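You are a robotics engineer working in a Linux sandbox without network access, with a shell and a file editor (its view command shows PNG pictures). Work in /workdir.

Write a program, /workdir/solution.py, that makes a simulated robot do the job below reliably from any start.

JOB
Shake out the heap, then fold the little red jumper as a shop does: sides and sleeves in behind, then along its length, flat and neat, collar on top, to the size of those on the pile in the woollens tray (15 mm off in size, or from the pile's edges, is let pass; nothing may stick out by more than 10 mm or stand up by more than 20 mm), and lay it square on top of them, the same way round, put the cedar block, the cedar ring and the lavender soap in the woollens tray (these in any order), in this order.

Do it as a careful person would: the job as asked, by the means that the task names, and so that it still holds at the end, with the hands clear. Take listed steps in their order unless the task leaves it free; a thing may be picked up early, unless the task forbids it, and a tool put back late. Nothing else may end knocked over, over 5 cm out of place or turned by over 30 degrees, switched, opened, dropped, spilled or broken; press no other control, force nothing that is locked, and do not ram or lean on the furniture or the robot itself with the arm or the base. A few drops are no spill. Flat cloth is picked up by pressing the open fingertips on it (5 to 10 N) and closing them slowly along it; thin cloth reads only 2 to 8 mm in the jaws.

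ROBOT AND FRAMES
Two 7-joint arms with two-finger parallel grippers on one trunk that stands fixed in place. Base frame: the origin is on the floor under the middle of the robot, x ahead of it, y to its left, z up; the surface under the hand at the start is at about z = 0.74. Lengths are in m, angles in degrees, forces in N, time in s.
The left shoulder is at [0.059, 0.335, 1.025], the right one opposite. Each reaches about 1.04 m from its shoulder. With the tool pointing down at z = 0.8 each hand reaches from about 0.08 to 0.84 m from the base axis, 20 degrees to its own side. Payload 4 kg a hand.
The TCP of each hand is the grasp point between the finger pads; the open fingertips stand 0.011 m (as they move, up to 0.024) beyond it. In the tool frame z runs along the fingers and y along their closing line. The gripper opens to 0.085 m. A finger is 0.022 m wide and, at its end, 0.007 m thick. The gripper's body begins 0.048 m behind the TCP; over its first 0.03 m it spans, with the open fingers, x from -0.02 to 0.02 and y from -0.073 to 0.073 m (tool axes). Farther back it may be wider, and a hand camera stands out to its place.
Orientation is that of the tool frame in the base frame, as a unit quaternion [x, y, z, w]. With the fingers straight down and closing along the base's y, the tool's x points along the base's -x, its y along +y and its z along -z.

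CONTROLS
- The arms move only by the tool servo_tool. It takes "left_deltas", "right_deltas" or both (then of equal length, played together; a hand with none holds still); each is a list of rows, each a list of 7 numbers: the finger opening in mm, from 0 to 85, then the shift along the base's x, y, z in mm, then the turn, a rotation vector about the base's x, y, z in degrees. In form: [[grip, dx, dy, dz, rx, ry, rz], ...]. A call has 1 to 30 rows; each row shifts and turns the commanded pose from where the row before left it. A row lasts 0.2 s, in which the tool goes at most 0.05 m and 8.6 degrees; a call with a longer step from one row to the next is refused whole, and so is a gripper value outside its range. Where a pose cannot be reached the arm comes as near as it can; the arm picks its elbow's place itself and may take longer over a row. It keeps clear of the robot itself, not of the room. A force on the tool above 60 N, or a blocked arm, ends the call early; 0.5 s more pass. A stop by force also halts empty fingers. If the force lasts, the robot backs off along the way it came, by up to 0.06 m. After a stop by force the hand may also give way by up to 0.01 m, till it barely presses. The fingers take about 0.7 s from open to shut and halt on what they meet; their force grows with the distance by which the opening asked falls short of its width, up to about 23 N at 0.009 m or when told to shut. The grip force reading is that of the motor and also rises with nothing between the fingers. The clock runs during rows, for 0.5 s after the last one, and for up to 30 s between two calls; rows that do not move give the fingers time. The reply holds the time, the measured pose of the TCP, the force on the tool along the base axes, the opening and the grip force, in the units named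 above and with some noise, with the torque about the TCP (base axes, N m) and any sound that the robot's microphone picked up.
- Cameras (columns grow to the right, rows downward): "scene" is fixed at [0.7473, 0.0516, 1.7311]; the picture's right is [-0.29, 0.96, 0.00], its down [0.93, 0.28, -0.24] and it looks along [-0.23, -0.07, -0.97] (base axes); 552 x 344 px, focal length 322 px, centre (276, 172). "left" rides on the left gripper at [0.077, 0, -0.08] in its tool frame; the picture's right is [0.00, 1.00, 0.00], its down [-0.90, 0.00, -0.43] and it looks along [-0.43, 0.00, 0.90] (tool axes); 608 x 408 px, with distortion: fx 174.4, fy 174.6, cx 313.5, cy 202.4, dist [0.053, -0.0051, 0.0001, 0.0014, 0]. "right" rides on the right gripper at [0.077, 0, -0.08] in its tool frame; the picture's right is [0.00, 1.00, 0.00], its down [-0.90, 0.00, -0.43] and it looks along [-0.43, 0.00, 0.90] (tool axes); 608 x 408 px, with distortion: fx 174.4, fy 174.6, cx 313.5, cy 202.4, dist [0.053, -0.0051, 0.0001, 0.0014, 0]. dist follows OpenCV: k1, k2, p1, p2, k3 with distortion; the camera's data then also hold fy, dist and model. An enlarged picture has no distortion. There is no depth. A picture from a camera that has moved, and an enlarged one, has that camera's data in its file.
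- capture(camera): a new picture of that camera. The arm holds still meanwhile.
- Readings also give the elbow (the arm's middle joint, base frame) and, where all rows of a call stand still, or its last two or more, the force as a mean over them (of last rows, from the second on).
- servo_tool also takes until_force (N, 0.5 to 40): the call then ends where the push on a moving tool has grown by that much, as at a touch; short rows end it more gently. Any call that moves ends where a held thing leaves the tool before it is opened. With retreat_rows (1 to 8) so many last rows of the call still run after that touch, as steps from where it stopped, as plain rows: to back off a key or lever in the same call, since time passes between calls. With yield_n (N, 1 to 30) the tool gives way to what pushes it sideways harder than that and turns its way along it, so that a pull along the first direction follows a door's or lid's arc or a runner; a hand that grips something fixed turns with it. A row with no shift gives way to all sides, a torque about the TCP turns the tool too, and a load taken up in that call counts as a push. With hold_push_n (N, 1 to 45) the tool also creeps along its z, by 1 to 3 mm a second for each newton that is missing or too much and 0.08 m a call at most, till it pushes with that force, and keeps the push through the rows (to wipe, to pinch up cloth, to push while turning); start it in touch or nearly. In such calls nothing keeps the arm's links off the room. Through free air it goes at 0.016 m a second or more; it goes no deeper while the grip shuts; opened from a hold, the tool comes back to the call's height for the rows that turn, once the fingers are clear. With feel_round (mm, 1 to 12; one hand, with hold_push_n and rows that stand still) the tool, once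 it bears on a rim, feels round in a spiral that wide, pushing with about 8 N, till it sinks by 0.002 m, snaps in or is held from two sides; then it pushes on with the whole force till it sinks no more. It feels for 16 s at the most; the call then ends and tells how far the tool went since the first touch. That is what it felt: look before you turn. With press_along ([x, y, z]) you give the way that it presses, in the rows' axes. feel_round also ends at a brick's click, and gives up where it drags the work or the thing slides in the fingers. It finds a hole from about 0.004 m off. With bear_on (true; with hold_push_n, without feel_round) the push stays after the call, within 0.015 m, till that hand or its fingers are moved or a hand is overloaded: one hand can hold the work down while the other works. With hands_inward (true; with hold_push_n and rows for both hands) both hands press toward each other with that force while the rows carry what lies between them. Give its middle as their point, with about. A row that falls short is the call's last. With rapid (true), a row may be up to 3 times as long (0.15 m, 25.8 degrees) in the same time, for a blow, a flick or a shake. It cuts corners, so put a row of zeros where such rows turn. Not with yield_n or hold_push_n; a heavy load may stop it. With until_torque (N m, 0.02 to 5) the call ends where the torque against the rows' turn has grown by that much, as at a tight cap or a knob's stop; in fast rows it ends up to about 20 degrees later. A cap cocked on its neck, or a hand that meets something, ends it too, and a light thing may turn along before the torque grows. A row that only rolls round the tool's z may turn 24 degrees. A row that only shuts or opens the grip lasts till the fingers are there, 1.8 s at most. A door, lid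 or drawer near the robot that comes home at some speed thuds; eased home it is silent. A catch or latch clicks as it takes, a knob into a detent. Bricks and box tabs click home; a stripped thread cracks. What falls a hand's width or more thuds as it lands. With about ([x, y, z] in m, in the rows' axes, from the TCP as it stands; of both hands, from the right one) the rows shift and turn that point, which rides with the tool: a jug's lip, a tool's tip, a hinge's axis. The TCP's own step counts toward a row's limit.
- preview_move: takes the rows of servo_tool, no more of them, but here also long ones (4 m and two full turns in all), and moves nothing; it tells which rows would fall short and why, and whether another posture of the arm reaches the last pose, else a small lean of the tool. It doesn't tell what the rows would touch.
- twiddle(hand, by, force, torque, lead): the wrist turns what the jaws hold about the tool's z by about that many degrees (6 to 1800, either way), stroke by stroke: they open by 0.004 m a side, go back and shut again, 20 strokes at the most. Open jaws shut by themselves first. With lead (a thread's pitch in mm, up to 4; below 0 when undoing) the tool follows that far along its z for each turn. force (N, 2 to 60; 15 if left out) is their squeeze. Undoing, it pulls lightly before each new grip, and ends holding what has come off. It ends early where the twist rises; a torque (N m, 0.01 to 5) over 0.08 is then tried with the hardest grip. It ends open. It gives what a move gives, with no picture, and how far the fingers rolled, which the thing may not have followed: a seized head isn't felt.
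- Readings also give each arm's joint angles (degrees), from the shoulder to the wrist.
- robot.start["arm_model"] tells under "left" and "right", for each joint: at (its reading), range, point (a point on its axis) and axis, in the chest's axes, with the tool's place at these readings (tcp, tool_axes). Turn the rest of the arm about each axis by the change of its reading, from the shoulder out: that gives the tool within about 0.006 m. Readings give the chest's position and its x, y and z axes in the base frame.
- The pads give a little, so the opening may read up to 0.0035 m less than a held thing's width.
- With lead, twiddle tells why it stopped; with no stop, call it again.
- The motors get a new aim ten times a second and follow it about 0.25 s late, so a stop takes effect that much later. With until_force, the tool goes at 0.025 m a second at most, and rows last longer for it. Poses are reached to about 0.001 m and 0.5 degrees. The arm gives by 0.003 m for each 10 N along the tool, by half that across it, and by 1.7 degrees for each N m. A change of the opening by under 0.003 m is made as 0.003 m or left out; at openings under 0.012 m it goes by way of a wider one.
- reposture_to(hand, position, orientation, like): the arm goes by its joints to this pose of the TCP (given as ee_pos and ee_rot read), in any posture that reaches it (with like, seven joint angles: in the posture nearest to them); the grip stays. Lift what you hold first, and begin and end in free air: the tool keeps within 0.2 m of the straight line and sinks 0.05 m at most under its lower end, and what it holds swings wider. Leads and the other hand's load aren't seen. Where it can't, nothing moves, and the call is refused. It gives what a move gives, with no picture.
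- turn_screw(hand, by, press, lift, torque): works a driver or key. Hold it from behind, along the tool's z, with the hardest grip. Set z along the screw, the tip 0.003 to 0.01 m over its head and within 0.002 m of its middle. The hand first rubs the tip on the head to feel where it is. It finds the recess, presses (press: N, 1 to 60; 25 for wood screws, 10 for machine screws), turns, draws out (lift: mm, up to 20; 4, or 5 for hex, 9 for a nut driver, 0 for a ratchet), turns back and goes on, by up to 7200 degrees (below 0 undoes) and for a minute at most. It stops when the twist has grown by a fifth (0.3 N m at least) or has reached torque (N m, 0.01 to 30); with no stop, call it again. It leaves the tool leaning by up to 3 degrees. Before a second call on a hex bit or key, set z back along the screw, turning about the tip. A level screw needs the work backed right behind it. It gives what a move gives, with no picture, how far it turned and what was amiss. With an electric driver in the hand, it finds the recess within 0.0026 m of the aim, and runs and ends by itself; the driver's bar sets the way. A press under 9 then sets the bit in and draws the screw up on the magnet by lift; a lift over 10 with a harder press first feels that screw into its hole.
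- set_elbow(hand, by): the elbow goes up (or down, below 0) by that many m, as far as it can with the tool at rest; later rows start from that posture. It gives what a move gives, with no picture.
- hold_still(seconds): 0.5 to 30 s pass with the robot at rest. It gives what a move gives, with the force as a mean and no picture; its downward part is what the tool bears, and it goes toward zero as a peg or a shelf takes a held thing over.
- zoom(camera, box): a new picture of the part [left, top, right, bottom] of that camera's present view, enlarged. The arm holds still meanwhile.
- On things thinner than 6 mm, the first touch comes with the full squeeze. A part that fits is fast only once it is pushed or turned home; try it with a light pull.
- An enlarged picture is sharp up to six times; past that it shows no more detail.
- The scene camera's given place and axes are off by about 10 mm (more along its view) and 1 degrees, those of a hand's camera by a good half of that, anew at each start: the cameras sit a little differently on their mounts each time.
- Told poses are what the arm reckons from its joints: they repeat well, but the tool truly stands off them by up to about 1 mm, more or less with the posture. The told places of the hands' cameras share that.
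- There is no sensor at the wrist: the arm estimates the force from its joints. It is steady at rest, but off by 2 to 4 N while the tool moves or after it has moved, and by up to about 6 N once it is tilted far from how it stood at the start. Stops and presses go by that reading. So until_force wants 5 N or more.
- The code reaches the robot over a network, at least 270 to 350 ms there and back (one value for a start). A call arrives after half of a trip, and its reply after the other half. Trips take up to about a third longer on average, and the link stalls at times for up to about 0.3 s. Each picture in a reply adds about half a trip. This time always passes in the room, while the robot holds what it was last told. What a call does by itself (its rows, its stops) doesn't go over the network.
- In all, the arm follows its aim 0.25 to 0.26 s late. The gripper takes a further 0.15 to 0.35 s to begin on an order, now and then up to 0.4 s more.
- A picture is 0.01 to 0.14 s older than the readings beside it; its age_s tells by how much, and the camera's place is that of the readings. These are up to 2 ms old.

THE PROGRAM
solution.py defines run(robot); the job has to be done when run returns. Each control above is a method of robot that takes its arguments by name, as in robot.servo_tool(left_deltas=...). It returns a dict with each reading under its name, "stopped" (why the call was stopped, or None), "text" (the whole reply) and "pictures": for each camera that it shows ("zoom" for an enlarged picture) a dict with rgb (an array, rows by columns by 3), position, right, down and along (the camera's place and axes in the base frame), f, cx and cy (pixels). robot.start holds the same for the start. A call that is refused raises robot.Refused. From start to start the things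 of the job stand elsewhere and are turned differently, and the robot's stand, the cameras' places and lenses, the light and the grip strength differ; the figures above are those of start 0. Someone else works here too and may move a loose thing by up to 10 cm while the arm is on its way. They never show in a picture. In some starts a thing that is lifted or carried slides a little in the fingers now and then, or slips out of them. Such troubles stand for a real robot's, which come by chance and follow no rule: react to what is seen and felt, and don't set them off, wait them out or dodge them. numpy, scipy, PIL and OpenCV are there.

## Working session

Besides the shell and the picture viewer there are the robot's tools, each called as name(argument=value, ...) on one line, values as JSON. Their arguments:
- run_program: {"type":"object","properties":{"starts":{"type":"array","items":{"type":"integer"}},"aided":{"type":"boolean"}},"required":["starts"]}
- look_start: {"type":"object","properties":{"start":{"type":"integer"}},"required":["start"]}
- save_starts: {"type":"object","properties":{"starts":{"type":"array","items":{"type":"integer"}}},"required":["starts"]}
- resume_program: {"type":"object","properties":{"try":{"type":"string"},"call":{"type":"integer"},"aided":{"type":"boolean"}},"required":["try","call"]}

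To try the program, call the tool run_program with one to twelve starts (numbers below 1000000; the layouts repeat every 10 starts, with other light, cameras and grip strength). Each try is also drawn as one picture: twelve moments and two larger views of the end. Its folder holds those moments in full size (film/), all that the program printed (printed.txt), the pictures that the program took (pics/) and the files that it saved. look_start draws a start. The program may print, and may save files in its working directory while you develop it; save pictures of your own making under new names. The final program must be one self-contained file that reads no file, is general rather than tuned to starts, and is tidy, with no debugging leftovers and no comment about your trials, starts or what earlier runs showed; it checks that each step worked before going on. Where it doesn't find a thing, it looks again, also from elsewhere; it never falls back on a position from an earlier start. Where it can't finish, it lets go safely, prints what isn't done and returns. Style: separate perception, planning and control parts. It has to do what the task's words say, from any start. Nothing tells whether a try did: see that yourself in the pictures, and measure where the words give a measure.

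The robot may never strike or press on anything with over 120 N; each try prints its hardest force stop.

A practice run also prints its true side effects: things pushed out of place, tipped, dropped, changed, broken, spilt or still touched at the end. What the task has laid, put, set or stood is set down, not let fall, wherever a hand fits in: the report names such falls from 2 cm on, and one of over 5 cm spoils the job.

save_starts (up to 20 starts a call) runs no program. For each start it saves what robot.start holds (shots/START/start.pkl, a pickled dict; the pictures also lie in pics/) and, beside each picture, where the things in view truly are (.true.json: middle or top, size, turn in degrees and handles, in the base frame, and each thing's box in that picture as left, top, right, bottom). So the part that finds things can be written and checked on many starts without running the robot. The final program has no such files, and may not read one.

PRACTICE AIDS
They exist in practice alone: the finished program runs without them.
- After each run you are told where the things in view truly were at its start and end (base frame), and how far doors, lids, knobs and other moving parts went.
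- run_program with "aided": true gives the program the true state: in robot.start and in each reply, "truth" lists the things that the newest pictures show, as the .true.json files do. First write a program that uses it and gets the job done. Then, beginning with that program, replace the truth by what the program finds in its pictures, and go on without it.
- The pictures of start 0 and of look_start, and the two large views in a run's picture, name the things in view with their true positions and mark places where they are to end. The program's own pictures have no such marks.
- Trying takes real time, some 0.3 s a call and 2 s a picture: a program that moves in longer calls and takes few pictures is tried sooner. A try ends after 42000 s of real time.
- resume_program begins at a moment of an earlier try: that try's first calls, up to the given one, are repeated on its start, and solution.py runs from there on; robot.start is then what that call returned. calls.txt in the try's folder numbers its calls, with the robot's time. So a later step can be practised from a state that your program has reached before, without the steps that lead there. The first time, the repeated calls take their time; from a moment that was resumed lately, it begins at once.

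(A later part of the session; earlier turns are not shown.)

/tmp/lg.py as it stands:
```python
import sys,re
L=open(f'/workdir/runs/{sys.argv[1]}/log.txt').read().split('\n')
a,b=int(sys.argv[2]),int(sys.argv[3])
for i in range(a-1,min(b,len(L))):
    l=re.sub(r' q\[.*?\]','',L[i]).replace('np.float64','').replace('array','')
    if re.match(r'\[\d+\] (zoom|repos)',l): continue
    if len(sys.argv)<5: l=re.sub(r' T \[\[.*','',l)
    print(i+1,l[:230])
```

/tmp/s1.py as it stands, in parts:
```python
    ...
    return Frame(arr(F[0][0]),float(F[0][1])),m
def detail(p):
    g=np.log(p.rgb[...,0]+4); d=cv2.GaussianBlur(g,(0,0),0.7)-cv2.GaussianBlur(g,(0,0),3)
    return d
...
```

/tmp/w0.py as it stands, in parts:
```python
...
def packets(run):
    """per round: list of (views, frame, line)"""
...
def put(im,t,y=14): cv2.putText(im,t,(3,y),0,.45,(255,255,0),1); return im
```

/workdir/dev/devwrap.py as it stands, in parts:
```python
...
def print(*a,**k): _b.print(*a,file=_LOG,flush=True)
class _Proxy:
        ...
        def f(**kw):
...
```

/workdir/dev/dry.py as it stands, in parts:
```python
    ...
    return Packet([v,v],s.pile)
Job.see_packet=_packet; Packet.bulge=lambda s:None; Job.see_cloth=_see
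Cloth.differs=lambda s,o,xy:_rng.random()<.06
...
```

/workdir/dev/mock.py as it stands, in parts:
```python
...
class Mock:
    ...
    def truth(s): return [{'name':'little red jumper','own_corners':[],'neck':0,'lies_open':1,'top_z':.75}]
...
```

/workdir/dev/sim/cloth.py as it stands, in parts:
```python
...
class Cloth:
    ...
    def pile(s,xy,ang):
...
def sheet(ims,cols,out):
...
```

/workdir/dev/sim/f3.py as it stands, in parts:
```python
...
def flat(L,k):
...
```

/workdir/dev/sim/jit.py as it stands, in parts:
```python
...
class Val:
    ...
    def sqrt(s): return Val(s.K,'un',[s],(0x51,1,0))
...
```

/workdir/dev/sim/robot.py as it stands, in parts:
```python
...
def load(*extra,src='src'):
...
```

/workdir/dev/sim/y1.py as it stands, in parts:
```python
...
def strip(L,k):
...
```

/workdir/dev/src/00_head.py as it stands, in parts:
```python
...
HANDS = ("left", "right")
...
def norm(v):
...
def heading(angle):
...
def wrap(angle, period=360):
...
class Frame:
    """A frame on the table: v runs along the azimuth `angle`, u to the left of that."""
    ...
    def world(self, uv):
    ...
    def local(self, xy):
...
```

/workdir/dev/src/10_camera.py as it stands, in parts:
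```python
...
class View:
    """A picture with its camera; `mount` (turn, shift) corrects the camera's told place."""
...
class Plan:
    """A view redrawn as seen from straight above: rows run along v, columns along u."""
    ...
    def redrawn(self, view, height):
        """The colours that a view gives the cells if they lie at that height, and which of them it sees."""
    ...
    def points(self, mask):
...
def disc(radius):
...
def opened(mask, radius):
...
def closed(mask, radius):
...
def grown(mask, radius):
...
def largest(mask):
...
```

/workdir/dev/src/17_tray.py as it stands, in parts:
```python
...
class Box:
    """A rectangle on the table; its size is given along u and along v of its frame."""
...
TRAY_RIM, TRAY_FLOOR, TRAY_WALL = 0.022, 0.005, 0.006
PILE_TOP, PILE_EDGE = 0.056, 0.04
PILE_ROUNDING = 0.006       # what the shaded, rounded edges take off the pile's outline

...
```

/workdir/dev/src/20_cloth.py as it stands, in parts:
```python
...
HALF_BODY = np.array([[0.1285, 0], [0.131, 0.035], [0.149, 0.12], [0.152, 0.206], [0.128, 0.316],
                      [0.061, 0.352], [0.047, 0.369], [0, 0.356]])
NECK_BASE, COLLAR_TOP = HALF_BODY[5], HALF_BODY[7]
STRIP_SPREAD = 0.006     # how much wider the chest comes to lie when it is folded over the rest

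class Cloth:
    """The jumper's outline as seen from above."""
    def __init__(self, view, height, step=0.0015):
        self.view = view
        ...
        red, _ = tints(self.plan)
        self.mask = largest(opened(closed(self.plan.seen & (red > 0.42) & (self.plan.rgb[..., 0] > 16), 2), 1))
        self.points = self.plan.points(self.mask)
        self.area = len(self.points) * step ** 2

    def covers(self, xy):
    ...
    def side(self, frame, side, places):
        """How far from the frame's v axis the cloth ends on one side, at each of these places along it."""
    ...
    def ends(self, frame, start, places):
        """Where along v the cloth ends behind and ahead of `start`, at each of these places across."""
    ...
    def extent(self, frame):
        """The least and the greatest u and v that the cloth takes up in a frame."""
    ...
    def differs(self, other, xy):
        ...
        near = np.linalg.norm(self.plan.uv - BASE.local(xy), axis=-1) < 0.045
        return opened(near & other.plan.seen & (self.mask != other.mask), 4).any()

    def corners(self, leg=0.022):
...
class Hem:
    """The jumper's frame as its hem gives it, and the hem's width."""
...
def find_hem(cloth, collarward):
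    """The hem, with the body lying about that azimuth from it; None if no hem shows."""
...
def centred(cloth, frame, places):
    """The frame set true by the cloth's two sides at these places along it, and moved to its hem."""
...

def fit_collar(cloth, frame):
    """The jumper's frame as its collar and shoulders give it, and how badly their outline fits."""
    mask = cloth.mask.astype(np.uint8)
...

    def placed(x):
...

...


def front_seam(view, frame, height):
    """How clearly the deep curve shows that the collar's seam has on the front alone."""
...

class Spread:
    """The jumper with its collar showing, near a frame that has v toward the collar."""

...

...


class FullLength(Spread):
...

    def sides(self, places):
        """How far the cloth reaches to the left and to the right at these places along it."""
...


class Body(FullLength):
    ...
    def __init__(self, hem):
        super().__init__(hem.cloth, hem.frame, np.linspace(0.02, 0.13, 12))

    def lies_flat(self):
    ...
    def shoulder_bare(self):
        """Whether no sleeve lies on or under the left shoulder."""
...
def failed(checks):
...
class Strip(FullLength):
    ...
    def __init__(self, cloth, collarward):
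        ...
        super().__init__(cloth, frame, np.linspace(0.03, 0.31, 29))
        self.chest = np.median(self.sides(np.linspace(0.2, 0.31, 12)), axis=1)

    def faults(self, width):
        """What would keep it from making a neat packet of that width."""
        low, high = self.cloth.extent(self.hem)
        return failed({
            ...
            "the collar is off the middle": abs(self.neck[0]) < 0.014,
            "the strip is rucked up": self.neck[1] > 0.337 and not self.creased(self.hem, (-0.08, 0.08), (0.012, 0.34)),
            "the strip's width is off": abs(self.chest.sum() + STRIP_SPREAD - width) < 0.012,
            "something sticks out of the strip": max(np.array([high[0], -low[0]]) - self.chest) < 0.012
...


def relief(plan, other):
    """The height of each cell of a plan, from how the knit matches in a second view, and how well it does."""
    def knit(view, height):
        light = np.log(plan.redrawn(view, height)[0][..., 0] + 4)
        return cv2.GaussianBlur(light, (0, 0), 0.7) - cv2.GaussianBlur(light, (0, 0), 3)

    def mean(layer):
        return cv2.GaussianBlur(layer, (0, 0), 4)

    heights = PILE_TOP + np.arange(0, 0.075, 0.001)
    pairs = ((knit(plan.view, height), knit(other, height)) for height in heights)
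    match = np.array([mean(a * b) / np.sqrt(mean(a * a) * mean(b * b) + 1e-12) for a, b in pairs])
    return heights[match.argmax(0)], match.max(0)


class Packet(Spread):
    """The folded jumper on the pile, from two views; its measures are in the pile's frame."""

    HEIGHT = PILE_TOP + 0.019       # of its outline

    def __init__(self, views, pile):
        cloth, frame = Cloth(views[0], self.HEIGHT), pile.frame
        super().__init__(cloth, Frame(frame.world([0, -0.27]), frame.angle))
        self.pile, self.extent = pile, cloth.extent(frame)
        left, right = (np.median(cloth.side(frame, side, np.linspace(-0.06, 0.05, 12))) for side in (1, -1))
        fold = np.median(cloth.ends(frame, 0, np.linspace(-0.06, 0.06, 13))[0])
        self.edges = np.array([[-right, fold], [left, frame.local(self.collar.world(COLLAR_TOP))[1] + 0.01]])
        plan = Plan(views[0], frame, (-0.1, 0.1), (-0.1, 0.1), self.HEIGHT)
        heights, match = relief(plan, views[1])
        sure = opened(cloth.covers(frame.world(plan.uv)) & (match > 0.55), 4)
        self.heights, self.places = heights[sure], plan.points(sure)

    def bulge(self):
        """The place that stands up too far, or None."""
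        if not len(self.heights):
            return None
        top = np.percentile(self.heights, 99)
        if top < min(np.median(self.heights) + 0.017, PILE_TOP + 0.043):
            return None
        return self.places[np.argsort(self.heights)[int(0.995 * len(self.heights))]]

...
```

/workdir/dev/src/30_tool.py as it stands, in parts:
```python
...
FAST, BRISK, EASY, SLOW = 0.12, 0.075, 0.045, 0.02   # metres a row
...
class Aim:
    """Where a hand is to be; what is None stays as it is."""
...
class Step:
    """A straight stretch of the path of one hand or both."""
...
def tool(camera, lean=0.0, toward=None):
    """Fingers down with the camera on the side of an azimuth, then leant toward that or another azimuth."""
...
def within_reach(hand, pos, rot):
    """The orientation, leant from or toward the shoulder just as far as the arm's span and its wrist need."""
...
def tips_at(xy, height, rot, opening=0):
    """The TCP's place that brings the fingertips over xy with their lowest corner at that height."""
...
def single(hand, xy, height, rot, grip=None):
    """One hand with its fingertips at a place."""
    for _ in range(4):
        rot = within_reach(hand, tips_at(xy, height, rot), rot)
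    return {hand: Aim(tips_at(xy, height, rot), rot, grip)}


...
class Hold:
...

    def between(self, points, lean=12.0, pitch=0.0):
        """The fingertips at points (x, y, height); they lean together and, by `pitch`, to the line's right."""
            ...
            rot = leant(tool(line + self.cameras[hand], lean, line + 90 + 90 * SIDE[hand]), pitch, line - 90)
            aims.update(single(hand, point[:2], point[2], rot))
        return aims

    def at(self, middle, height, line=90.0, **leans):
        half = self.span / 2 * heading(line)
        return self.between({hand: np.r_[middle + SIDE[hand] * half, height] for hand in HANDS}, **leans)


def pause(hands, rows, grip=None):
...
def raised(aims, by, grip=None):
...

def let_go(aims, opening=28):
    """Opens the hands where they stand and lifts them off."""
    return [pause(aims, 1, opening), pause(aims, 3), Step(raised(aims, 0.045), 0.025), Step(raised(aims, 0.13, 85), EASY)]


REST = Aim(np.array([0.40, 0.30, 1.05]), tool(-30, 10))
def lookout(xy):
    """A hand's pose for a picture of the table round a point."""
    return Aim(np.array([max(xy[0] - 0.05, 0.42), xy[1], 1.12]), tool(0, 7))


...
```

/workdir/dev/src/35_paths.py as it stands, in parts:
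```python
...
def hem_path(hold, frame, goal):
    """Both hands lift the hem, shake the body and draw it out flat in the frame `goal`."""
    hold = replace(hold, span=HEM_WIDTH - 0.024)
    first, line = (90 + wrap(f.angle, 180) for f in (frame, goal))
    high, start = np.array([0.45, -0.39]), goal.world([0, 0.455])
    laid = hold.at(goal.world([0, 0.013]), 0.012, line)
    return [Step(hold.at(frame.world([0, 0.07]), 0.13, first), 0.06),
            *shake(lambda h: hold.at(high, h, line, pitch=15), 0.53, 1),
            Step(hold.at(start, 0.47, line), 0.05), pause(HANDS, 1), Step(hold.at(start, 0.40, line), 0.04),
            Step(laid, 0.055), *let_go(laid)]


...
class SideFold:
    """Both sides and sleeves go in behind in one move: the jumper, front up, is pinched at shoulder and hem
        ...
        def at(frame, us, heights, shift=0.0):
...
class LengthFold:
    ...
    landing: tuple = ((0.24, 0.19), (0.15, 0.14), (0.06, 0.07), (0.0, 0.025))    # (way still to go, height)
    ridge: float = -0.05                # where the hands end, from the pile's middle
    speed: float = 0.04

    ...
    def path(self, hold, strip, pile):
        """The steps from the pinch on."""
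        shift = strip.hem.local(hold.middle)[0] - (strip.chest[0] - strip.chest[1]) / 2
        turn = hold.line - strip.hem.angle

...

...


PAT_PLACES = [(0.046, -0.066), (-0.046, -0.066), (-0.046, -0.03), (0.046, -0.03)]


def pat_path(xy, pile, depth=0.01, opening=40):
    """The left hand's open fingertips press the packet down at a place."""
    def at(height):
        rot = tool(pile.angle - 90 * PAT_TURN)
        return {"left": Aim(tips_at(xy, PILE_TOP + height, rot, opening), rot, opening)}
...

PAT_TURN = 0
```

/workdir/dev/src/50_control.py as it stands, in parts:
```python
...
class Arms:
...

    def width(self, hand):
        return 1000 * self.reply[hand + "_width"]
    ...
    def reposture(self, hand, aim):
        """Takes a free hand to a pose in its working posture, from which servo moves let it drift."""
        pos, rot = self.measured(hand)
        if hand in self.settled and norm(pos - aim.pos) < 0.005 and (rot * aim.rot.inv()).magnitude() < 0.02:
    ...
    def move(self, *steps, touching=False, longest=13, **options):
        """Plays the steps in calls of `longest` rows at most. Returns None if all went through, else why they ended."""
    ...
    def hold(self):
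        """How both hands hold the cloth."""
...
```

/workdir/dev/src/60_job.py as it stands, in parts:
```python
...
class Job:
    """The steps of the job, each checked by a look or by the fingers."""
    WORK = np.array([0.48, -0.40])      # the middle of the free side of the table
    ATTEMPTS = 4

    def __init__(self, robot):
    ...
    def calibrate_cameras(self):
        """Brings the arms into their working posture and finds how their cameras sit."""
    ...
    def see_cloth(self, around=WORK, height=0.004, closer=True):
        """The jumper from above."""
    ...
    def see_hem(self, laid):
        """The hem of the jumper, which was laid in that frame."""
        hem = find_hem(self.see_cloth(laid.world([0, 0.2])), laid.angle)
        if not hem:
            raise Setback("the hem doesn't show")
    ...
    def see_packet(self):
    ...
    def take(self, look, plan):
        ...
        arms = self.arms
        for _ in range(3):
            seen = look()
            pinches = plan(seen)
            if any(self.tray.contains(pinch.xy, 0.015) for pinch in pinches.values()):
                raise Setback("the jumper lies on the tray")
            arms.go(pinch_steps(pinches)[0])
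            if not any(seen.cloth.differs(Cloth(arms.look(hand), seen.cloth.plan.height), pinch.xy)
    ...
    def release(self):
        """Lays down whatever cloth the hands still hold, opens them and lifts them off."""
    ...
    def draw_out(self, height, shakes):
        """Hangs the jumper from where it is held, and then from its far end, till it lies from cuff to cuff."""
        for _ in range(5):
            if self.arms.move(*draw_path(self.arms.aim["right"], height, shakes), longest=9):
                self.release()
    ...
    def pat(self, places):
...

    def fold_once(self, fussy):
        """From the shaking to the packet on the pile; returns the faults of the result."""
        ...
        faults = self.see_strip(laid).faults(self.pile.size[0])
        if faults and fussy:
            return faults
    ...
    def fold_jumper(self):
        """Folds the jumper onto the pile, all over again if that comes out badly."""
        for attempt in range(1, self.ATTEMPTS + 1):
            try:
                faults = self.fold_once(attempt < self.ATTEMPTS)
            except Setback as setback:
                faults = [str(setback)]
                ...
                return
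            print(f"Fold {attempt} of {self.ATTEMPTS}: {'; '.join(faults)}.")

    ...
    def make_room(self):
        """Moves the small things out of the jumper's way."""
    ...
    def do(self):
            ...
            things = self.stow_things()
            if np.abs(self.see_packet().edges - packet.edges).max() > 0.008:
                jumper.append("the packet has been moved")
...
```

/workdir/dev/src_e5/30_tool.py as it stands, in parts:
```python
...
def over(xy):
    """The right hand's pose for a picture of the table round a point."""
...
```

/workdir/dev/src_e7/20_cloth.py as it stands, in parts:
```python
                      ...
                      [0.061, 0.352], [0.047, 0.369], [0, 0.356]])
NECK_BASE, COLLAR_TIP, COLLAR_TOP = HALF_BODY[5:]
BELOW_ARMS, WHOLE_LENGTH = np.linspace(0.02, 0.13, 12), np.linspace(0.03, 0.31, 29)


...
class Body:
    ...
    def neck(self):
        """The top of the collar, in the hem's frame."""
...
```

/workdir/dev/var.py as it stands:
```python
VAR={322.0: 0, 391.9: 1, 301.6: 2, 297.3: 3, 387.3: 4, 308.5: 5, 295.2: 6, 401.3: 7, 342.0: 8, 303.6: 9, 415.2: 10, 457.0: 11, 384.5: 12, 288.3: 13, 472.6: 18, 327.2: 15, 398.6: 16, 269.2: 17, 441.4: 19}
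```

```bash
cd /workdir/dev; cp -r src src_015; python3 - <<'EOF'
import re
p='src/20_cloth.py'; s=open(p).read()
s=s.replace('''STRIP_SPREAD = 0.006 ''','''STRIP_SPREAD = 0.0045''')
s=s.replace('''        self.mask = largest(opened(closed(self.plan.seen & (red > 0.42) & (self.plan.rgb[..., 0] > 16), 2), 1))
''','''        self.red = opened(closed(self.plan.seen & (red > 0.42) & (self.plan.rgb[..., 0] > 16), 2), 1)
        self.mask = largest(self.red)
''')
s=s.replace('''< 0.045
        return opened(near & other.plan.seen & (self.mask != other.mask), 4).any()''','''< 0.05
        return opened(near & other.plan.seen & (self.red != other.red), 6).any()''')
a=s.index('def fit_collar'); 
s=s[:a]+'''def hem_by_sides(cloth, laid):
    """The hem of a jumper laid in about that frame, as its sides give it; None if they don't."""
    frame = centred(cloth, laid, WAIST)
    width = sum(cloth.side(frame, side, [0.015])[0] for side in (1, -1))
    return Hem(cloth, frame, width) if 0.2 < width < 0.3 else None


'''+s[a:]
s=s.replace('''NECK_BASE, COLLAR_TOP = HALF_BODY[5], HALF_BODY[7]
''','''NECK_BASE, COLLAR_TIP, COLLAR_TOP = HALF_BODY[5:]
WAIST = np.linspace(0.02, 0.13, 12)     # places along v that the sleeves keep clear of
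''')
s=s.replace('''super().__init__(hem.cloth, hem.frame, np.linspace(0.02, 0.13, 12))''','''super().__init__(hem.cloth, hem.frame, WAIST)''')
a=s.index('class Spread'); b=s.index('    def sides(self, places)')
s=s[:a]+'''def shows_front(cloth, collar):
    return front_seam(cloth.view, collar, cloth.plan.height) > 0.012


def creased(cloth, collar, frame, u_range, v_range):
    """Whether the dark line of a pleat runs over that part of the cloth, the collar left out."""
    plan = Plan(cloth.view, frame, u_range, v_range, cloth.plan.height)
    light = cv2.GaussianBlur(np.log(plan.rgb[..., 0] + 4), (0, 0), 1.0)
    lines = cv2.GaussianBlur(cv2.morphologyEx(light, cv2.MORPH_BLACKHAT, disc(5)), (0, 0), 0.7)
    xy = frame.world(plan.uv)
    plain = ~grown(~cloth.covers(xy), 4) & (np.linalg.norm(collar.local(xy) - COLLAR_TOP, axis=-1) > 0.07)
    return largest(plain & (lines > 0.15)).sum() > 70


class FullLength:
    """The jumper lying at full length; its sides, at these places along it, give the frame of its hem."""

    def __init__(self, cloth, frame, places):
        self.cloth = cloth
        self.hem = centred(cloth, frame, places)
        self.collar, misfit = fit_collar(cloth, self.hem)
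        self.shows_collar = misfit < 1.7
        self.front_up = shows_front(cloth, self.collar)
        self.neck = self.hem.local(self.collar.world(COLLAR_TOP))

'''+s[b:]
s=s.replace('''self.neck[1] > 0.337 and not self.creased(self.hem, (-0.08, 0.08), (0.012, 0.34)),''','''self.neck[1] > 0.337
            and not creased(self.cloth, self.collar, self.hem, (-0.08, 0.08), (0.012, 0.34)),''')
a=s.index('def relief')
s=s[:a]+'''def relief(plan, other):
    """The height of each cell of a plan, from how the knit matches in a second view, and where that is sure."""
    def knit(view, height):
        light = np.log(plan.redrawn(view, height)[0][..., 0] + 4)
        return cv2.GaussianBlur(light, (0, 0), 0.7) - cv2.GaussianBlur(light, (0, 0), 3)

    def mean(layer):
        return cv2.GaussianBlur(layer, (0, 0), 4)

    heights = PILE_TOP + np.arange(0, 0.07, 0.001)
    pairs = ((knit(plan.view, height), knit(other, height)) for height in heights)
    match = np.array([mean(a * b) / np.sqrt(mean(a * a) * mean(b * b) + 1e-12) for a, b in pairs])
    best = heights[match.argmax(0)]
    smooth = ndimage.maximum_filter(best, 3) - ndimage.minimum_filter(best, 3) < 0.0045
    return best, smooth & (match.max(0) > 0.55) & (match.max(0) > np.median(match, axis=0) + 0.3)


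class Packet:
    """The folded jumper on the pile, from two views; its measures are in the pile's frame."""

    HEIGHT = PILE_TOP + 0.019       # of its outline

    def __init__(self, views, pile):
        cloth, frame = Cloth(views[0], self.HEIGHT), pile.frame
        self.cloth, self.pile, self.extent = cloth, pile, cloth.extent(frame)
        left, right = (np.median(cloth.side(frame, side, np.linspace(-0.06, 0.05, 12))) for side in (1, -1))
        across = np.linspace(-0.06, 0.06, 25)
        fold, far = cloth.ends(frame, 0, across + (left - right) / 2)
        self.edges = np.array([[-right, np.median(fold)], [left, np.percentile(far, 90) + 0.003]])
        self.skew = np.degrees(np.polyfit(across, fold, 1)[0])
        self.collar = Frame(frame.world([(left - right) / 2, self.edges[1, 1] - COLLAR_TIP[1] - 0.005]), frame.angle)
        plan = Plan(views[0], frame, (-0.1, 0.1), (-0.1, 0.1), self.HEIGHT)
        heights, sure = relief(plan, views[1])
        sure = opened(sure & ~grown(~cloth.covers(frame.world(plan.uv)), 8), 3)
        self.heights, self.places = heights[sure], plan.points(sure)

    def bulge(self):
        """The place that stands up too far, or None."""
        if not len(self.heights):
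            return None
        top = np.percentile(self.heights, 99)
        if top < min(np.median(self.heights) + 0.017, PILE_TOP + 0.043):
            return None
        return self.places[np.argsort(self.heights)[int(0.995 * len(self.heights))]]

    def faults(self):
        size = self.pile.size
        return failed({
            "the collar isn't on top": shows_front(self.cloth, self.collar),
            "the packet is rucked up": not creased(self.cloth, self.collar, self.pile.frame, (-0.08, 0.08), (-0.075, 0.06)),
            "the packet's size is off": np.abs(np.ptp(self.edges, axis=0) - size).max() < 0.0105,
            "the packet isn't square on the pile": np.abs(np.abs(self.edges) - size / 2).max() < 0.011 and abs(self.skew) < 6,
            "something sticks out of the packet": np.abs(self.extent - self.edges).max() < 0.009,
            "something stands up from the packet": self.bulge() is None})
'''
open(p,'w').write(s)
EOF
cat t1.py | head -20
cat > /tmp/p1.py <<'EOF'
from w0 import *
mm=lambda x:np.round(1000*np.array(x)).astype(int).tolist()
import pickle
ims=[]
for k in map(int,sys.argv[2:]):
    R,m=packets(f'{sys.argv[1]}_start{k}')
    for n,r in enumerate(R):
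        for j,(fs,G,l) in enumerate(r[:2]):
            p=Packet([View(load(f),m['left']) for f in fs],Box(G,np.array([.178,.183]))); h=p.heights-PILE_TOP
            tz=float(re.search(r"'top_z': ([\d.]+)",l)[1])
            print(k,n,j,mm(p.edges.T.ravel()),mm((p.extent-p.edges).T.ravel()),mm(np.ptp(p.edges,axis=0)),round(p.skew,1),round(front_seam(p.cloth.view,p.collar,p.HEIGHT),3),len(h),mm(np.percentile(h,[50,99,100])),'true',round(1000*(tz-.796)),[f[4:] for f in p.faults()],flush=True)
            im=np.zeros((200,200,3),np.uint8); c=np.clip(np.round(G.local(p.places)*1000+100).astype(int),0,199)
            im[c[:,1],c[:,0]]=cv2.applyColorMap(np.clip(h/.05*255,0,255).astype(np.uint8)[:,None],cv2.COLORMAP_JET)[:,0]; ims.append(put(im[::-1,::-1].copy(),f'{k}/{n}/{j}'))
sheet(ims,8,f'/tmp/a{sys.argv[2]}.png')
EOF
cd /tmp; export OMP_NUM_THREADS=1; python3 p1.py 015 0 1 2 3 4 > o1.txt & python3 p1.py 015 5 6 8 9 10 > o2.txt; wait; cat o1.txt o2.txt
```

```text
import sys,glob,pickle,json,importlib.util,time
sys.path.insert(0,'/workdir/dev')
import numpy as np,cv2
from util import load
exec(''.join(open(f).read() for f in sorted(glob.glob('/workdir/dev/src/*.py'))))
np.set_printoptions(precision=3, suppress=True, linewidth=200)
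def truth(s):
    T=json.load(open(glob.glob(f'/workdir/shots/{s}/pics/*scene.true.json')[0])); T=T['things'] if isinstance(T,dict) else T
    out={}
    for f in glob.glob(f'/workdir/shots/{s}/pics/*.true.json'):
        T=json.load(open(f)); T=T['things'] if isinstance(T,dict) else T
        for t in T:
            if 'folded' not in t['name'] or t['centre'][2]>0.77: out[t['name']]=t
    return outTraceback (most recent call last):
  File "/tmp/p1.py", line 9, in <module>
    p=Packet([View(load(f),m['left']) for f in fs],Box(G,np.array([.178,.183]))); h=p.heights-PILE_TOP
  File "<string>", line 647, in __init__
TypeError: relief() missing 1 required positional argument: 'G'
Traceback (most recent call last):
  File "/tmp/p1.py", line 9, in <module>
    p=Packet([View(load(f),m['left']) for f in fs],Box(G,np.array([.178,.183]))); h=p.heights-PILE_TOP
  File "<string>", line 647, in __init__
TypeError: relief() missing 1 required positional argument: 'G'
```

```bash
cd /tmp; python3 - <<'EOF'
s=open('/tmp/s1.py').read(); s=s[:s.index('def detail')]; open('/tmp/s1.py','w').write(s)
EOF
cp /tmp/s1.py /tmp/w0.py /tmp/w[1-9].py /tmp/lg.py /tmp/p1.py /workdir/dev/ 2>/dev/null
export OMP_NUM_THREADS=1; python3 p1.py 015 0 1 2 3 4 > o1.txt & python3 p1.py 015 5 6 8 9 10 > o2.txt; wait; cat o1.txt o2.txt; python3 -c "
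import cv2,numpy as np
cv2.imwrite('/tmp/a.png',np.vstack([cv2.imread('/tmp/a0.png'),cv2.imread('/tmp/a5.png')]))"
```

```text
0 0 0 [-87, 82, -93, 90] [-2, 3, -1, -3] [170, 183] 3.3 0.03 20072 [32, 47, 49] true 47 ['thing stands up from the packet']
0 0 1 [-87, 84, -96, 88] [-1, 2, 0, -3] [171, 184] 3.8 0.03 20235 [30, 43, 43] true 41 ['thing stands up from the packet']
0 1 0 [-96, 92, -92, 94] [-1, 6, 0, -3] [188, 186] 0.2 0.041 23753 [21, 42, 69] true 42 ['thing stands up from the packet']
0 1 1 [-96, 94, -95, 94] [-1, 5, 1, -2] [189, 189] -0.0 0.037 23997 [21, 37, 69] true 38 ["packet's size is off"]
1 0 0 [-94, 89, -95, 85] [-1, 1, -1, -1] [182, 180] 0.9 0.037 22529 [28, 43, 69] true 44 ['thing stands up from the packet']
1 0 1 [-94, 90, -97, 84] [-1, 1, 0, -1] [184, 181] 0.7 0.04 23096 [25, 38, 39] true 39 []
1 1 0 [-91, 84, -94, 87] [-3, 3, 0, -1] [175, 181] -1.9 0.037 22304 [24, 44, 46] true 47 ['thing stands up from the packet']
1 1 1 [-90, 84, -96, 85] [-6, 3, -1, -1] [174, 181] -0.4 0.039 22422 [24, 38, 39] true 40 []
2 0 0 [-44, 113, -119, 59] [-8, 8, 0, 0] [156, 178] 1.3 0.05 18744 [25, 44, 44] true 46 ["packet's size is off", "packet isn't square on the pile", 'thing stands up from the packet']
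2 0 1 [-44, 112, -120, 59] [-8, 9, 0, 1] [155, 179] 0.7 0.049 19007 [23, 38, 39] true 40 ["packet's size is off", "packet isn't square on the pile"]
2 1 0 [-90, 92, -94, 84] [0, 2, -1, -3] [182, 178] 0.6 0.043 22626 [25, 44, 44] true 45 ['thing stands up from the packet']
2 1 1 [-90, 92, -96, 84] [0, 2, -1, -4] [182, 180] 1.5 0.044 22828 [23, 39, 39] true 40 []
3 1 0 [-95, 88, -89, 90] [0, 1, -1, 1] [182, 179] 1.3 0.036 22973 [24, 40, 42] true 43 []
3 1 1 [-94, 88, -94, 89] [0, 3, 0, 0] [182, 183] 0.3 0.033 23232 [23, 36, 37] true 38 []
4 1 0 [-90, 82, -94, 89] [0, 0, 1, -1] [172, 183] 1.1 0.035 21582 [26, 49, 52] true 54 ['thing stands up from the packet']
4 1 1 [-90, 83, -98, 88] [-1, 0, 0, -1] [172, 186] 1.7 0.038 21880 [27, 44, 45] true 43 ['thing stands up from the packet']
5 0 0 [-87, 84, -93, 91] [0, 4, 0, -2] [171, 184] -0.1 0.038 21197 [22, 40, 40] true 41 ['thing stands up from the packet']
5 0 1 [-87, 83, -95, 92] [-1, 6, 0, -4] [170, 187] -0.7 0.036 21260 [21, 34, 35] true 37 []
5 1 0 [-94, 80, -91, 87] [-5, 3, 0, -2] [174, 178] 1.0 0.034 21508 [23, 41, 43] true 46 ['thing stands up from the packet']
5 1 1 [-95, 80, -95, 86] [-6, 4, -1, -2] [175, 181] 0.7 0.034 22197 [22, 35, 37] true 38 []
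6 1 0 [-105, 89, -95, 86] [-3, 1, -2, -4] [194, 181] 2.4 0.04 24159 [27, 37, 39] true 40 ['packet is rucked up', "packet's size is off", "packet isn't square on the pile"]
6 1 1 [-104, 90, -96, 86] [-4, 1, -2, -4] [194, 182] 1.3 0.042 24496 [23, 33, 35] true 38 ['packet is rucked up', "packet's size is off", "packet isn't square on the pile"]
8 0 0 [-82, 96, -103, 72] [-5, 0, 0, -1] [178, 175] -0.5 0.04 20400 [22, 45, 47] true 48 ["packet isn't square on the pile", 'thing stands up from the packet']
8 0 1 [-86, 96, -106, 72] [-1, 2, -1, 0] [181, 178] -1.6 0.043 21485 [22, 41, 68] true 41 ["packet isn't square on the pile", 'thing stands up from the packet']
8 1 0 [-96, 90, -93, 89] [-3, 5, 0, -1] [186, 182] 1.4 0.04 24556 [25, 39, 40] true 40 []
8 1 1 [-98, 90, -96, 90] [-2, 5, 0, -2] [188, 186] 1.3 0.041 25263 [23, 33, 33] true 35 []
9 0 0 [-92, 90, -94, 87] [0, 6, 0, -3] [182, 181] -0.1 0.044 22524 [26, 43, 43] true 43 ['thing stands up from the packet']
9 0 1 [-91, 91, -95, 88] [-1, 5, -1, -3] [182, 183] -0.1 0.041 23085 [24, 38, 39] true 39 []
10 0 0 [-120, 63, -118, 58] [-17, 7, -1, -1] [182, 176] -1.0 0.024 20253 [21, 42, 44] true 42 ['packet is rucked up', "packet isn't square on the pile", 'thing sticks out of the packet', 'thing stands up from the packet']
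10 0 1 [-118, 63, -119, 58] [-17, 6, -1, -2] [181, 177] 0.3 0.013 20657 [18, 34, 34] true 35 ['packet is rucked up', "packet isn't square on the pile", 'thing sticks out of the packet']
10 1 0 [-90, 84, -97, 84] [-3, 5, 0, -3] [174, 181] 1.6 0.034 21932 [28, 43, 67] true 44 ['packet is rucked up', 'thing stands up from the packet']
10 1 1 [-90, 84, -100, 81] [-3, 6, 0, -2] [174, 181] 1.6 0.035 21966 [24, 37, 38] true 40 ['packet is rucked up']
```

View /tmp/a.png

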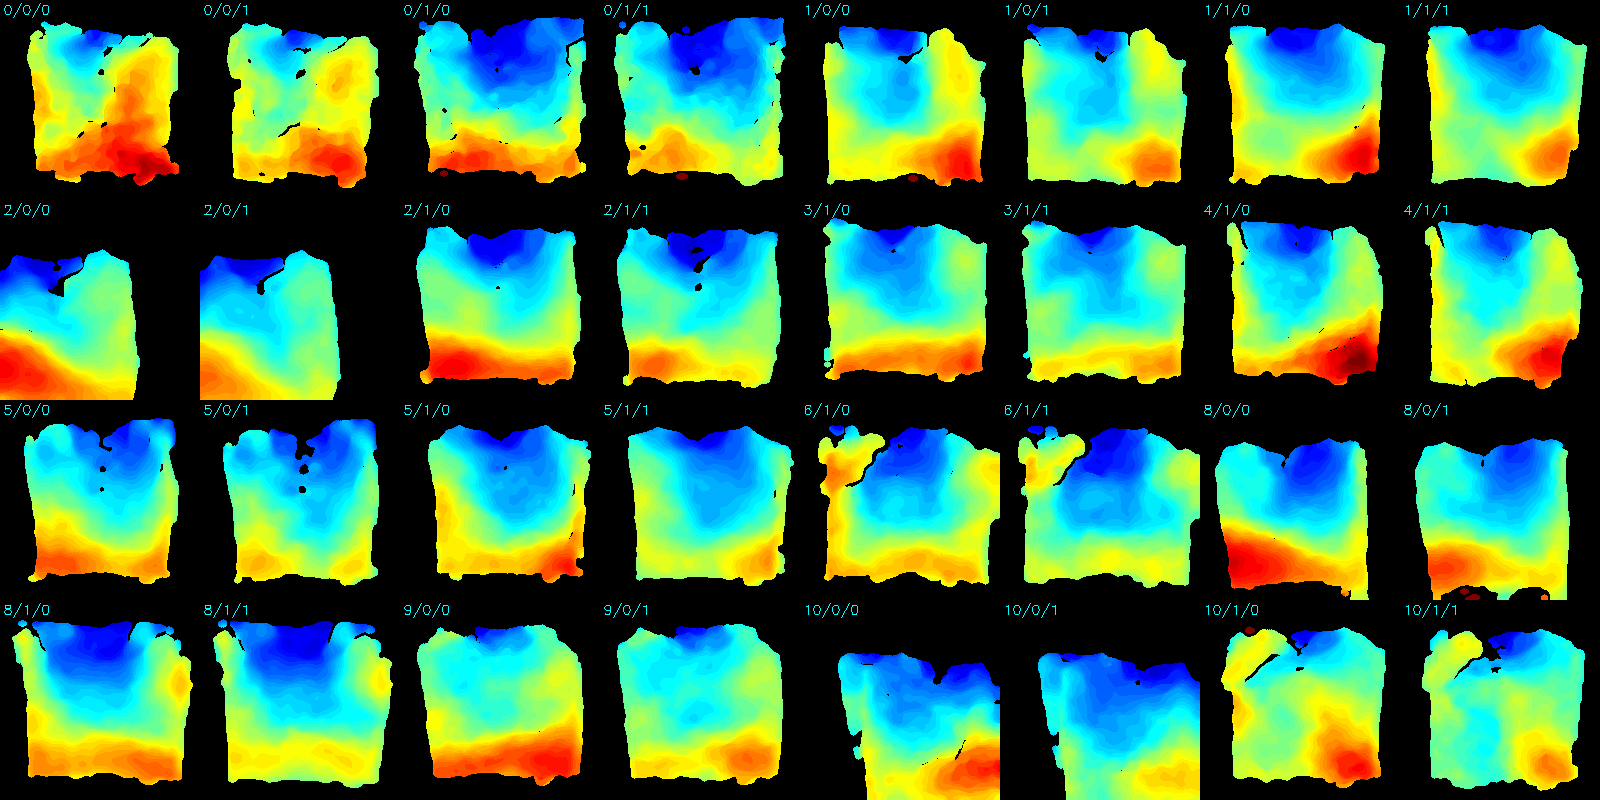

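```bash
cd /workdir/dev; python3 - <<'EOF'
def sub(p,*pairs):
    s=open(p).read()
    for a,b in pairs:
        assert s.count(a)==1,(p,a,s.count(a)); s=s.replace(a,b)
    open(p,'w').write(s)
sub('src/20_cloth.py',
('''smooth & (match.max(0) > 0.55) & (match.max(0) > np.median(match, axis=0) + 0.3)''','''smooth & (best < heights[-3]) & (match.max(0) > np.maximum(0.55, np.median(match, axis=0) + 0.3))'''),
('''        self.heights, self.places = heights[sure], plan.points(sure)

    def bulge(self):
        """The place that stands up too far, or None."""
        if not len(self.heights):
            return None
        top = np.percentile(self.heights, 99)
        if top < min(np.median(self.heights) + 0.017, PILE_TOP + 0.043):
            return None
        return self.places[np.argsort(self.heights)[int(0.995 * len(self.heights))]]
''','''        self.heights, self.places = heights[sure], plan.points(sure)

    def bulge(self):
        """How far the highest part stands up, over the rest or over a jumper like those below, and where it is."""
        if not len(self.heights):
            return 0.0, self.pile.frame.origin
        top = np.argsort(self.heights)[int(0.995 * len(self.heights))]
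        return self.heights[top] - min(np.median(self.heights), PILE_TOP + FOLDED_THICKNESS), self.places[top]
'''),
('''self.bulge() is None})''','''self.bulge()[0] < 0.0195})'''))
sub('src/17_tray.py',('''PILE_TOP, PILE_EDGE = 0.056, 0.04
PILE_ROUNDING = 0.006 ''','''PILE_TOP, PILE_EDGE, FOLDED_THICKNESS = 0.056, 0.04, 0.026
PILE_ROUNDING = 0.007 '''))
sub('src/30_tool.py',
('''def let_go(aims, opening=28):
    """Opens the hands where they stand and lifts them off."""
    return [pause(aims, 1, opening), pause(aims, 3), Step(raised(aims, 0.045), 0.025), Step(raised(aims, 0.13, 85), EASY)]
''','''def let_go(aims, opening=28):
    """Opens the hands where they stand, and wider while they are still low, so that no cloth comes up with them."""
    wider = [Step(raised(aims, 0.012, 70), rows=3)] if opening < 50 else []
    return [pause(aims, 1, opening), *wider, pause(aims, 2), Step(raised(aims, 0.05, 85), 0.02), Step(raised(aims, 0.13))]
'''),
('''    """A hand's pose for a picture of the table round a point."""
    return Aim(np.array([max(xy[0] - 0.05, 0.42), xy[1], 1.12]), tool(0, 7))
''','''    """A hand's pose for a picture of the table round a point."""
    return Aim(np.array([max(xy[0] - 0.05, 0.42), xy[1], 1.12]), tool(0, 7))
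'''))
sub('src/35_paths.py',
('''    """Both hands lift the hem, shake the body and draw it out flat in the frame `goal`."""''',
 '''    """Both hands lift the hem, shake the body and draw it out flat in the frame `goal`.
    They let go moving on, so that the inner fingers stroke the hem flat."""'''),
('''    laid = hold.at(goal.world([0, 0.013]), 0.012, line)
''','''
    def low(v, height, grip=None):
        return raised(hold.at(goal.world([0, v]), height, line), 0, grip)

'''),
('''            Step(laid, 0.055), *let_go(laid)]''','''            Step(low(0.013, 0.012), 0.055), pause(HANDS, 1, 20), Step(low(-0.02, 0.009, 64), rows=4),
            Step(low(-0.04, 0.025), rows=2), pause(HANDS, 1), Step(low(-0.04, 0.13, 85))]'''),
('''        shift = strip.hem.local(hold.middle)[0] - (strip.chest[0] - strip.chest[1]) / 2
''','''        shift = strip.hem.local(hold.middle)[0] - strip.middle
'''),
('ridge: float = -0.05  ','ridge: float = -0.047 '),
('''PAT_PLACES = [(0.046, -0.066), (-0.046, -0.066), (-0.046, -0.03), (0.046, -0.03)]


def pat_path(xy, pile, depth=0.01, opening=40):''','''PAT_PLACES = [(u, -0.048) for u in (0.066, 0.024, -0.024, -0.066)]


def pat_path(xy, pile, depth=0.004, opening=32):'''),
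('tool(pile.angle - 90 * PAT_TURN)','tool(pile.angle - 90)'),
('''

PAT_TURN = 0
''',''))
sub('src/20_cloth.py',('''        self.chest = np.median(self.sides(np.linspace(0.2, 0.31, 12)), axis=1)
''','''        self.chest = np.median(self.sides(np.linspace(0.2, 0.31, 12)), axis=1)
        self.extent = cloth.extent(self.hem)
        self.middle = (self.chest[0] - self.chest[1] + self.extent[:, 0].sum()) / 4
'''),('low, high = self.cloth.extent(self.hem)','low, high = self.extent'))
sub('src/50_control.py',('''        """Takes a free hand to a pose in its working posture, from which servo moves let it drift."""
''','''        """Takes a free hand, open, to a pose in its working posture, from which servo moves let it drift."""
        if self.aim[hand].grip < 85:
            self.move(pause([hand], 1, 85))
'''),('''    def width(self, hand):''','''    def time(self):
        return self.reply["time_s"]

    def width(self, hand):'''))
sub('src/60_job.py',
('''    ATTEMPTS = 4
''','''    LAST_START, FOLD_TIME = 1250, 300   # seconds: no fold is begun later than this, and one takes about so long
'''),
('''        hem = find_hem(self.see_cloth(laid.world([0, 0.2])), laid.angle)
''','''        ends = laid.world([[0, 0], COLLAR_TOP])
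        cloth = self.see_cloth([ends[:, 0].min() + 0.15, ends[:, 1].mean()])
        hem = find_hem(cloth, laid.angle) or hem_by_sides(cloth, laid)
'''),
('''        for _ in range(5):
            if self.arms.move(*draw_path''','''        for _ in range(7):
            if self.arms.move(*draw_path'''),
('''        for _ in range(3):
            if packet.bulge() is None:
                break
            self.pat([packet.bulge()])
            packet = self.see_packet()
''','''        for limit in (0.0165, 0.0185):
            height, place = packet.bulge()
            if height > limit:
                self.pat([place + 0.02 * heading(self.pile.frame.angle), place])
                packet = self.see_packet()
'''),
('''    def fold_once(self, fussy):''','''    def fold_once(self):'''),
('''        if faults and fussy:''','''        if faults and self.arms.time() < self.LAST_START:'''),
('''        for attempt in range(1, self.ATTEMPTS + 1):
            try:
                faults = self.fold_once(attempt < self.ATTEMPTS)
''','''        while self.arms.time() < self.LAST_START:
            try:
                faults = self.fold_once()
'''),
('''print(f"Fold {attempt} of {self.ATTEMPTS}: {'; '.join(faults)}.")''','''print(f"The fold didn't come out well: {'; '.join(faults)}.")'''),
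('''    LAST_START, FOLD_TIME = 1250, 300   # seconds: no fold is begun later than this, and one takes about so long
''','''    LAST_START = 1300                   # seconds: the fold isn't begun anew later than this
'''),
('''np.abs(self.see_packet().edges - packet.edges).max() > 0.008''','''np.abs(self.see_packet().edges[0] - packet.edges[0]).max() > 0.008'''))
EOF
tail -5 src/35_paths.py; cat var.py | cut -c1-300; grep -E "t=" /workdir/runs/015_start2/log.txt | tail -1 | cut -c1-60; grep -n -E "ROUND|RESULT" /workdir/runs/015_start{2,1,8}/log.txt | cut -c1-70
```

```text
    def at(height):
        rot = tool(pile.angle - 90)
        return {"left": Aim(tips_at(xy, PILE_TOP + height, rot, opening), rot, opening)}

    return [Step(at(0.065), BRISK), Step(at(depth), 0.025), pause(["left"], 1), Step(at(0.065), EASY)]

VAR={322.0: 0, 391.9: 1, 301.6: 2, 297.3: 3, 387.3: 4, 308.5: 5, 295.2: 6, 401.3: 7, 342.0: 8, 303.6: 9, 415.2: 10, 457.0: 11, 384.5: 12, 288.3: 13, 472.6: 18, 327.2: 15, 398.6: 16, 269.2: 17, 441.4: 19}
[436] repos n0 9s t=915.3 L[0.4,0.3,1.05] w85.3 F[1.0,2.5,2.
/workdir/runs/015_start2/log.txt:30:ROUND 0 J {'hem': (0.072, 0.02), '
/workdir/runs/015_start2/log.txt:202:RESULT ["the packet's size is off
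/workdir/runs/015_start2/log.txt:203:ROUND 1 J {} K {'opening': 72, 't
/workdir/runs/015_start2/log.txt:410:RESULT ['something stands up from
/workdir/runs/015_start1/log.txt:30:ROUND 0 J {'shoulder': (0.094, 0.3
/workdir/runs/015_start1/log.txt:235:RESULT ['something stands up from
/workdir/runs/015_start1/log.txt:236:ROUND 1 J {'hem': (0.072, 0.02), 
/workdir/runs/015_start1/log.txt:482:RESULT ['something stands up from
/workdir/runs/015_start8/log.txt:43:ROUND 0 J {'hem': (0.072, 0.02), '
/workdir/runs/015_start8/log.txt:239:RESULT ["the packet isn't square 
/workdir/runs/015_start8/log.txt:240:ROUND 1 J {} K {'top': 0.154, 'ri
/workdir/runs/015_start8/log.txt:498:RESULT ["the collar isn't on top"
```

```bash
cd /workdir/dev; cat > sub.py <<'EOF'
def sub(p,*pairs):
    p='/workdir/dev/'+p; s=open(p).read()
    for a,b in pairs:
        assert s.count(a)==1,(p,a,s.count(a)); s=s.replace(a,b)
    open(p,'w').write(s)
EOF
python3 - <<'EOF'
from sub import sub
sub('src/30_tool.py',
('''        rot = within_reach(hand, tips_at(xy, height, rot), rot)
    return {hand: Aim(tips_at(xy, height, rot), rot, grip)}''','''        rot = within_reach(hand, tips_at(xy, height, rot, grip or 0), rot)
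    return {hand: Aim(tips_at(xy, height, rot, grip or 0), rot, grip)}'''),
('def between(self, points, lean=12.0, pitch=0.0):','def between(self, points, lean=12.0, pitch=0.0, grip=None):'),
('aims.update(single(hand, point[:2], point[2], rot))','aims.update(single(hand, point[:2], point[2], rot, grip))'),
('''    def at(self, middle, height, line=90.0, **leans):''','''    def at(self, middle, height, line=90.0, **how):'''),
('for hand in HANDS}, **leans)','for hand in HANDS}, **how)'))
sub('src/35_paths.py',
('''    def low(v, height, grip=None):
        return raised(hold.at(goal.world([0, v]), height, line), 0, grip)
''','''    def over(v, height, grip=None):
        return hold.at(goal.world([0, v]), height, line, grip=grip)
'''),
('''    high, start = np.array([0.45, -0.39]), goal.world([0, 0.455])
''',''),
('''hold.at(high, h, line, pitch=15)''','''hold.at([0.45, -0.39], h, line, pitch=15)'''),
('''            Step(hold.at(start, 0.47, line), 0.05), pause(HANDS, 1), Step(hold.at(start, 0.40, line), 0.04),
            Step(low(0.013, 0.012), 0.055), pause(HANDS, 1, 20), Step(low(-0.02, 0.009, 64), rows=4),
            Step(low(-0.04, 0.025), rows=2), pause(HANDS, 1), Step(low(-0.04, 0.13, 85))]''',
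'''            Step(over(0.455, 0.47), 0.05), pause(HANDS, 1), Step(over(0.455, 0.40), 0.04), Step(over(0.013, 0.012), 0.055),
            pause(HANDS, 1, 20), Step(over(-0.02, 0.013, 64), rows=4), Step(over(-0.04, 0.03, 64), rows=2),
            pause(HANDS, 1), Step(over(-0.04, 0.14, 85))]'''))
EOF
cat > e9.py <<'EOF'
def variant(robot):
    return VAR.get(round(robot.start['pictures']['scene']['f'],1),0)%12
mm=lambda x:np.round(1000*np.array(x)).astype(int).tolist()
def strip_info(b): return dict(sides=mm(b.sides([.02,.06,.12,.18,.24,.3])),chest=mm(b.chest),neck=mm(b.neck),ext=mm(b.cloth.extent(b.hem).T.ravel()),ang=round(b.collar.angle-b.hem.angle,1))
def packet_info(p):
    h=p.heights-PILE_TOP if len(p.heights) else np.zeros(1); b=p.bulge()
    return dict(edges=mm(p.edges.T.ravel()),ext=mm(p.extent.T.ravel()),size=mm(np.ptp(p.edges,axis=0)),skew=round(p.skew,1),n=len(h),h=mm(np.percentile(h,[50,99.5])),bulge=mm(p.pile.frame.local(b[1])),faults=p.faults())
_diff=Cloth.differs
def _diff2(s,o,xy):
    r=_diff(s,o,xy)
    if r: print('DIFFERS',xy)
    return r
Cloth.differs=_diff2
class Log(Job):
    def see_body(s,laid):
        b=Job.see_body(s,laid); print('body',b.hem,b.neck,round(b.collar.angle,1),b.front_up,b.lies_flat(),b.shoulder_bare()); return b
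    def see_strip(s,laid):
        b=Job.see_strip(s,laid); print('strip',b.hem,strip_info(b),b.faults(s.pile.size[0])); return b
    def see_strand(s):
        b=Job.see_strand(s); print('strand',b.left,b.right,b.cuff_to_cuff); return b
    def see_packet(s):
        p=Job.see_packet(s); print('packet',s.pile.frame,packet_info(p),s.robot.truth.get('little red jumper')); return p
    def see_pile(s): Job.see_pile(s); print(s.pile,s.tray,s.arms.mount)
    def see_stowed(s):
        t=Job.see_stowed(s); print('stowed',[(x.name,x.xy) for x in t]); return t
    def flatten(s): s.see_packet(); return Job.flatten(s)
class Exp(Log):
    LAST_START=0
    def fold_sides(s,laid):
        far=abs(wrap(laid.angle))>90; J=dict(sleeve_shift=([.01,.02] if far else [.022,.03])[s.k%2]); print('J',J); s.side_fold=SideFold(**J)
        return Job.fold_sides(s,laid)
    def fold_jumper(s):
        for n in range(2):
            print('ROUND',n)
            try: print('RESULT',s.fold_once()); break
            except Setback: print('SETBACK',_tb.format_exc()); s.release()
            if s.arms.time()>300: break
def run(robot):
    job=Exp(robot); job.robot=robot; job.k=variant(robot); print('variant',job.k)
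    job.calibrate_cameras(); job.see_pile(); job.make_room(); job.fold_jumper()
EOF
sed -i 's/Packet.bulge=lambda s:None; //' dry.py
./build.sh "e9.py dry.py"; export OMP_NUM_THREADS=1; for k in 0 1; do python3 mock.py $k q; grep -E "SETBACK|SHORT|RESULT|Error|^J" /tmp/log.txt; done; grep -E "servo" /tmp/log.txt | cut -c1-200 | sed -n 28,50p
```

```text
awake 83.14999999999999 t 294.0500000000001
J {'sleeve_shift': 0.022}
RESULT []
awake 98.15000000000002 t 281.0500000000001
J {'sleeve_shift': 0.02}
RESULT []
[45] servo n3 0s t=65.3 R[0.711,-0.228,0.806] w48.0 F[0,0,0] q[-16,55,-41,93,80,29,-62]
[46] servo n9 0s t=68.0 R[0.624,0.042,0.794] w48.0 F[0,0,0] q[30,63,-34,68,69,65,-109]
[47] servo n5 0s t=69.8 R[0.624,0.042,0.765] w48.0 F[0,0,0] q[31,65,-33,68,71,63,-111]
[48] servo n5 0s t=71.7 R[0.61,0.049,0.826] w64.0 F[0,0,0] q[31,60,-35,68,67,68,-108]
[49] servo n3 0s t=73.1 R[0.61,0.049,0.925] w64.0 F[0,0,0] q[31,53,-39,63,62,76,-99]
[50] servo n3r 0s t=74.6 R[0.62,-0.097,1.093] w85.0 F[0,0,0] q[-4,42,-65,58,44,85,-23]
[53] servo n4r 0s t=79.7 R[0.46,-0.32,0.879] w85.0 F[0,0,0] q[-33,34,-51,108,33,53,-93]
[54] servo n1 0s t=80.8 R[0.46,-0.32,0.879] w85.0 F[0,0,0] q[-33,34,-51,108,33,53,-93]
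[55] servo n1 0s t=81.8 R[0.46,-0.32,0.879] w5.0 F[0,0,0] q[-33,34,-51,108,33,53,-93]
[56] servo n9r 0s t=84.5 R[0.46,-0.723,1.314] w5.0 F[0,0,0] q[-44,24,-41,48,61,98,-66]
[57] servo n9r 0s t=87.1 R[0.46,-0.723,1.314] w5.0 F[0,0,0] q[-44,24,-42,48,62,98,-66]
[58] servo n9r 0s t=89.8 R[0.458,-0.247,0.924] w5.0 F[0,0,0] q[-11,33,-54,104,46,71,-134]
[59] servo n9r 0s t=92.4 R[0.458,-0.194,1.01] w85.0 F[0,0,0] q[-9,29,-59,92,39,83,-127]
[61] servo n4r 0s t=97.1 R[0.511,-0.681,0.87] w70.0 F[0,0,0] q[-61,54,-50,72,41,72,-66]
[63] servo n9 0s t=100.2 R[0.511,-0.683,0.879] w5.0 F[0,0,0] q[-61,54,-51,71,41,73,-65]
[64] servo n9r 0s t=102.9 R[0.453,-0.928,1.516] w5.0 F[0,0,0] q[-63,26,-46,38,72,57,-50]
[65] servo n9r 0s t=105.5 R[0.454,-0.702,1.32] w5.0 F[0,0,0] q[-68,6,-52,81,57,64,-72]
[66] servo n9r 0s t=108.2 R[0.458,-0.194,0.881] w5.0 F[0,0,0] q[-7,42,-59,104,53,70,-143]
[67] servo n8 0s t=110.6 R[0.458,-0.194,1.011] w85.0 F[0,0,0] q[-12,33,-66,91,42,86,-131]
[69] servo n6r 0s t=115.7 L[0.46,-0.195,0.872] w70.0 F[0,0,0] q[28,57,-47,65,35,60,19] R[0.439,-0.833,0.87] w70.0 F[0,0,0] q[-76,75,-88,55,77,96,107]
[72] servo n9 0s t=119.3 L[0.46,-0.195,0.881] w5.0 F[0,0,0] q[28,57,-48,64,35,61,19] R[0.439,-0.832,0.879] w5.0 F[0,0,0] q[-76,75,-88,55,76,97,107]
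[73] servo n9r 0s t=122.0 L[0.392,-0.159,1.175] w5.0 F[0,0,0] q[50,36,-42,42,44,100,18] R[0.391,-0.812,1.174] w5.0 F[0,0,0] q[-86,55,-106,41,63,108,119]
[74] servo n9r 0s t=124.6 L[0.282,-0.159,1.175] w5.0 F[0,0,0] q[57,31,-44,51,42,102,5] R[0.282,-0.812,1.175] w5.0 F[0,0,0] q[-102,55,-112,51,59,110,121]
```

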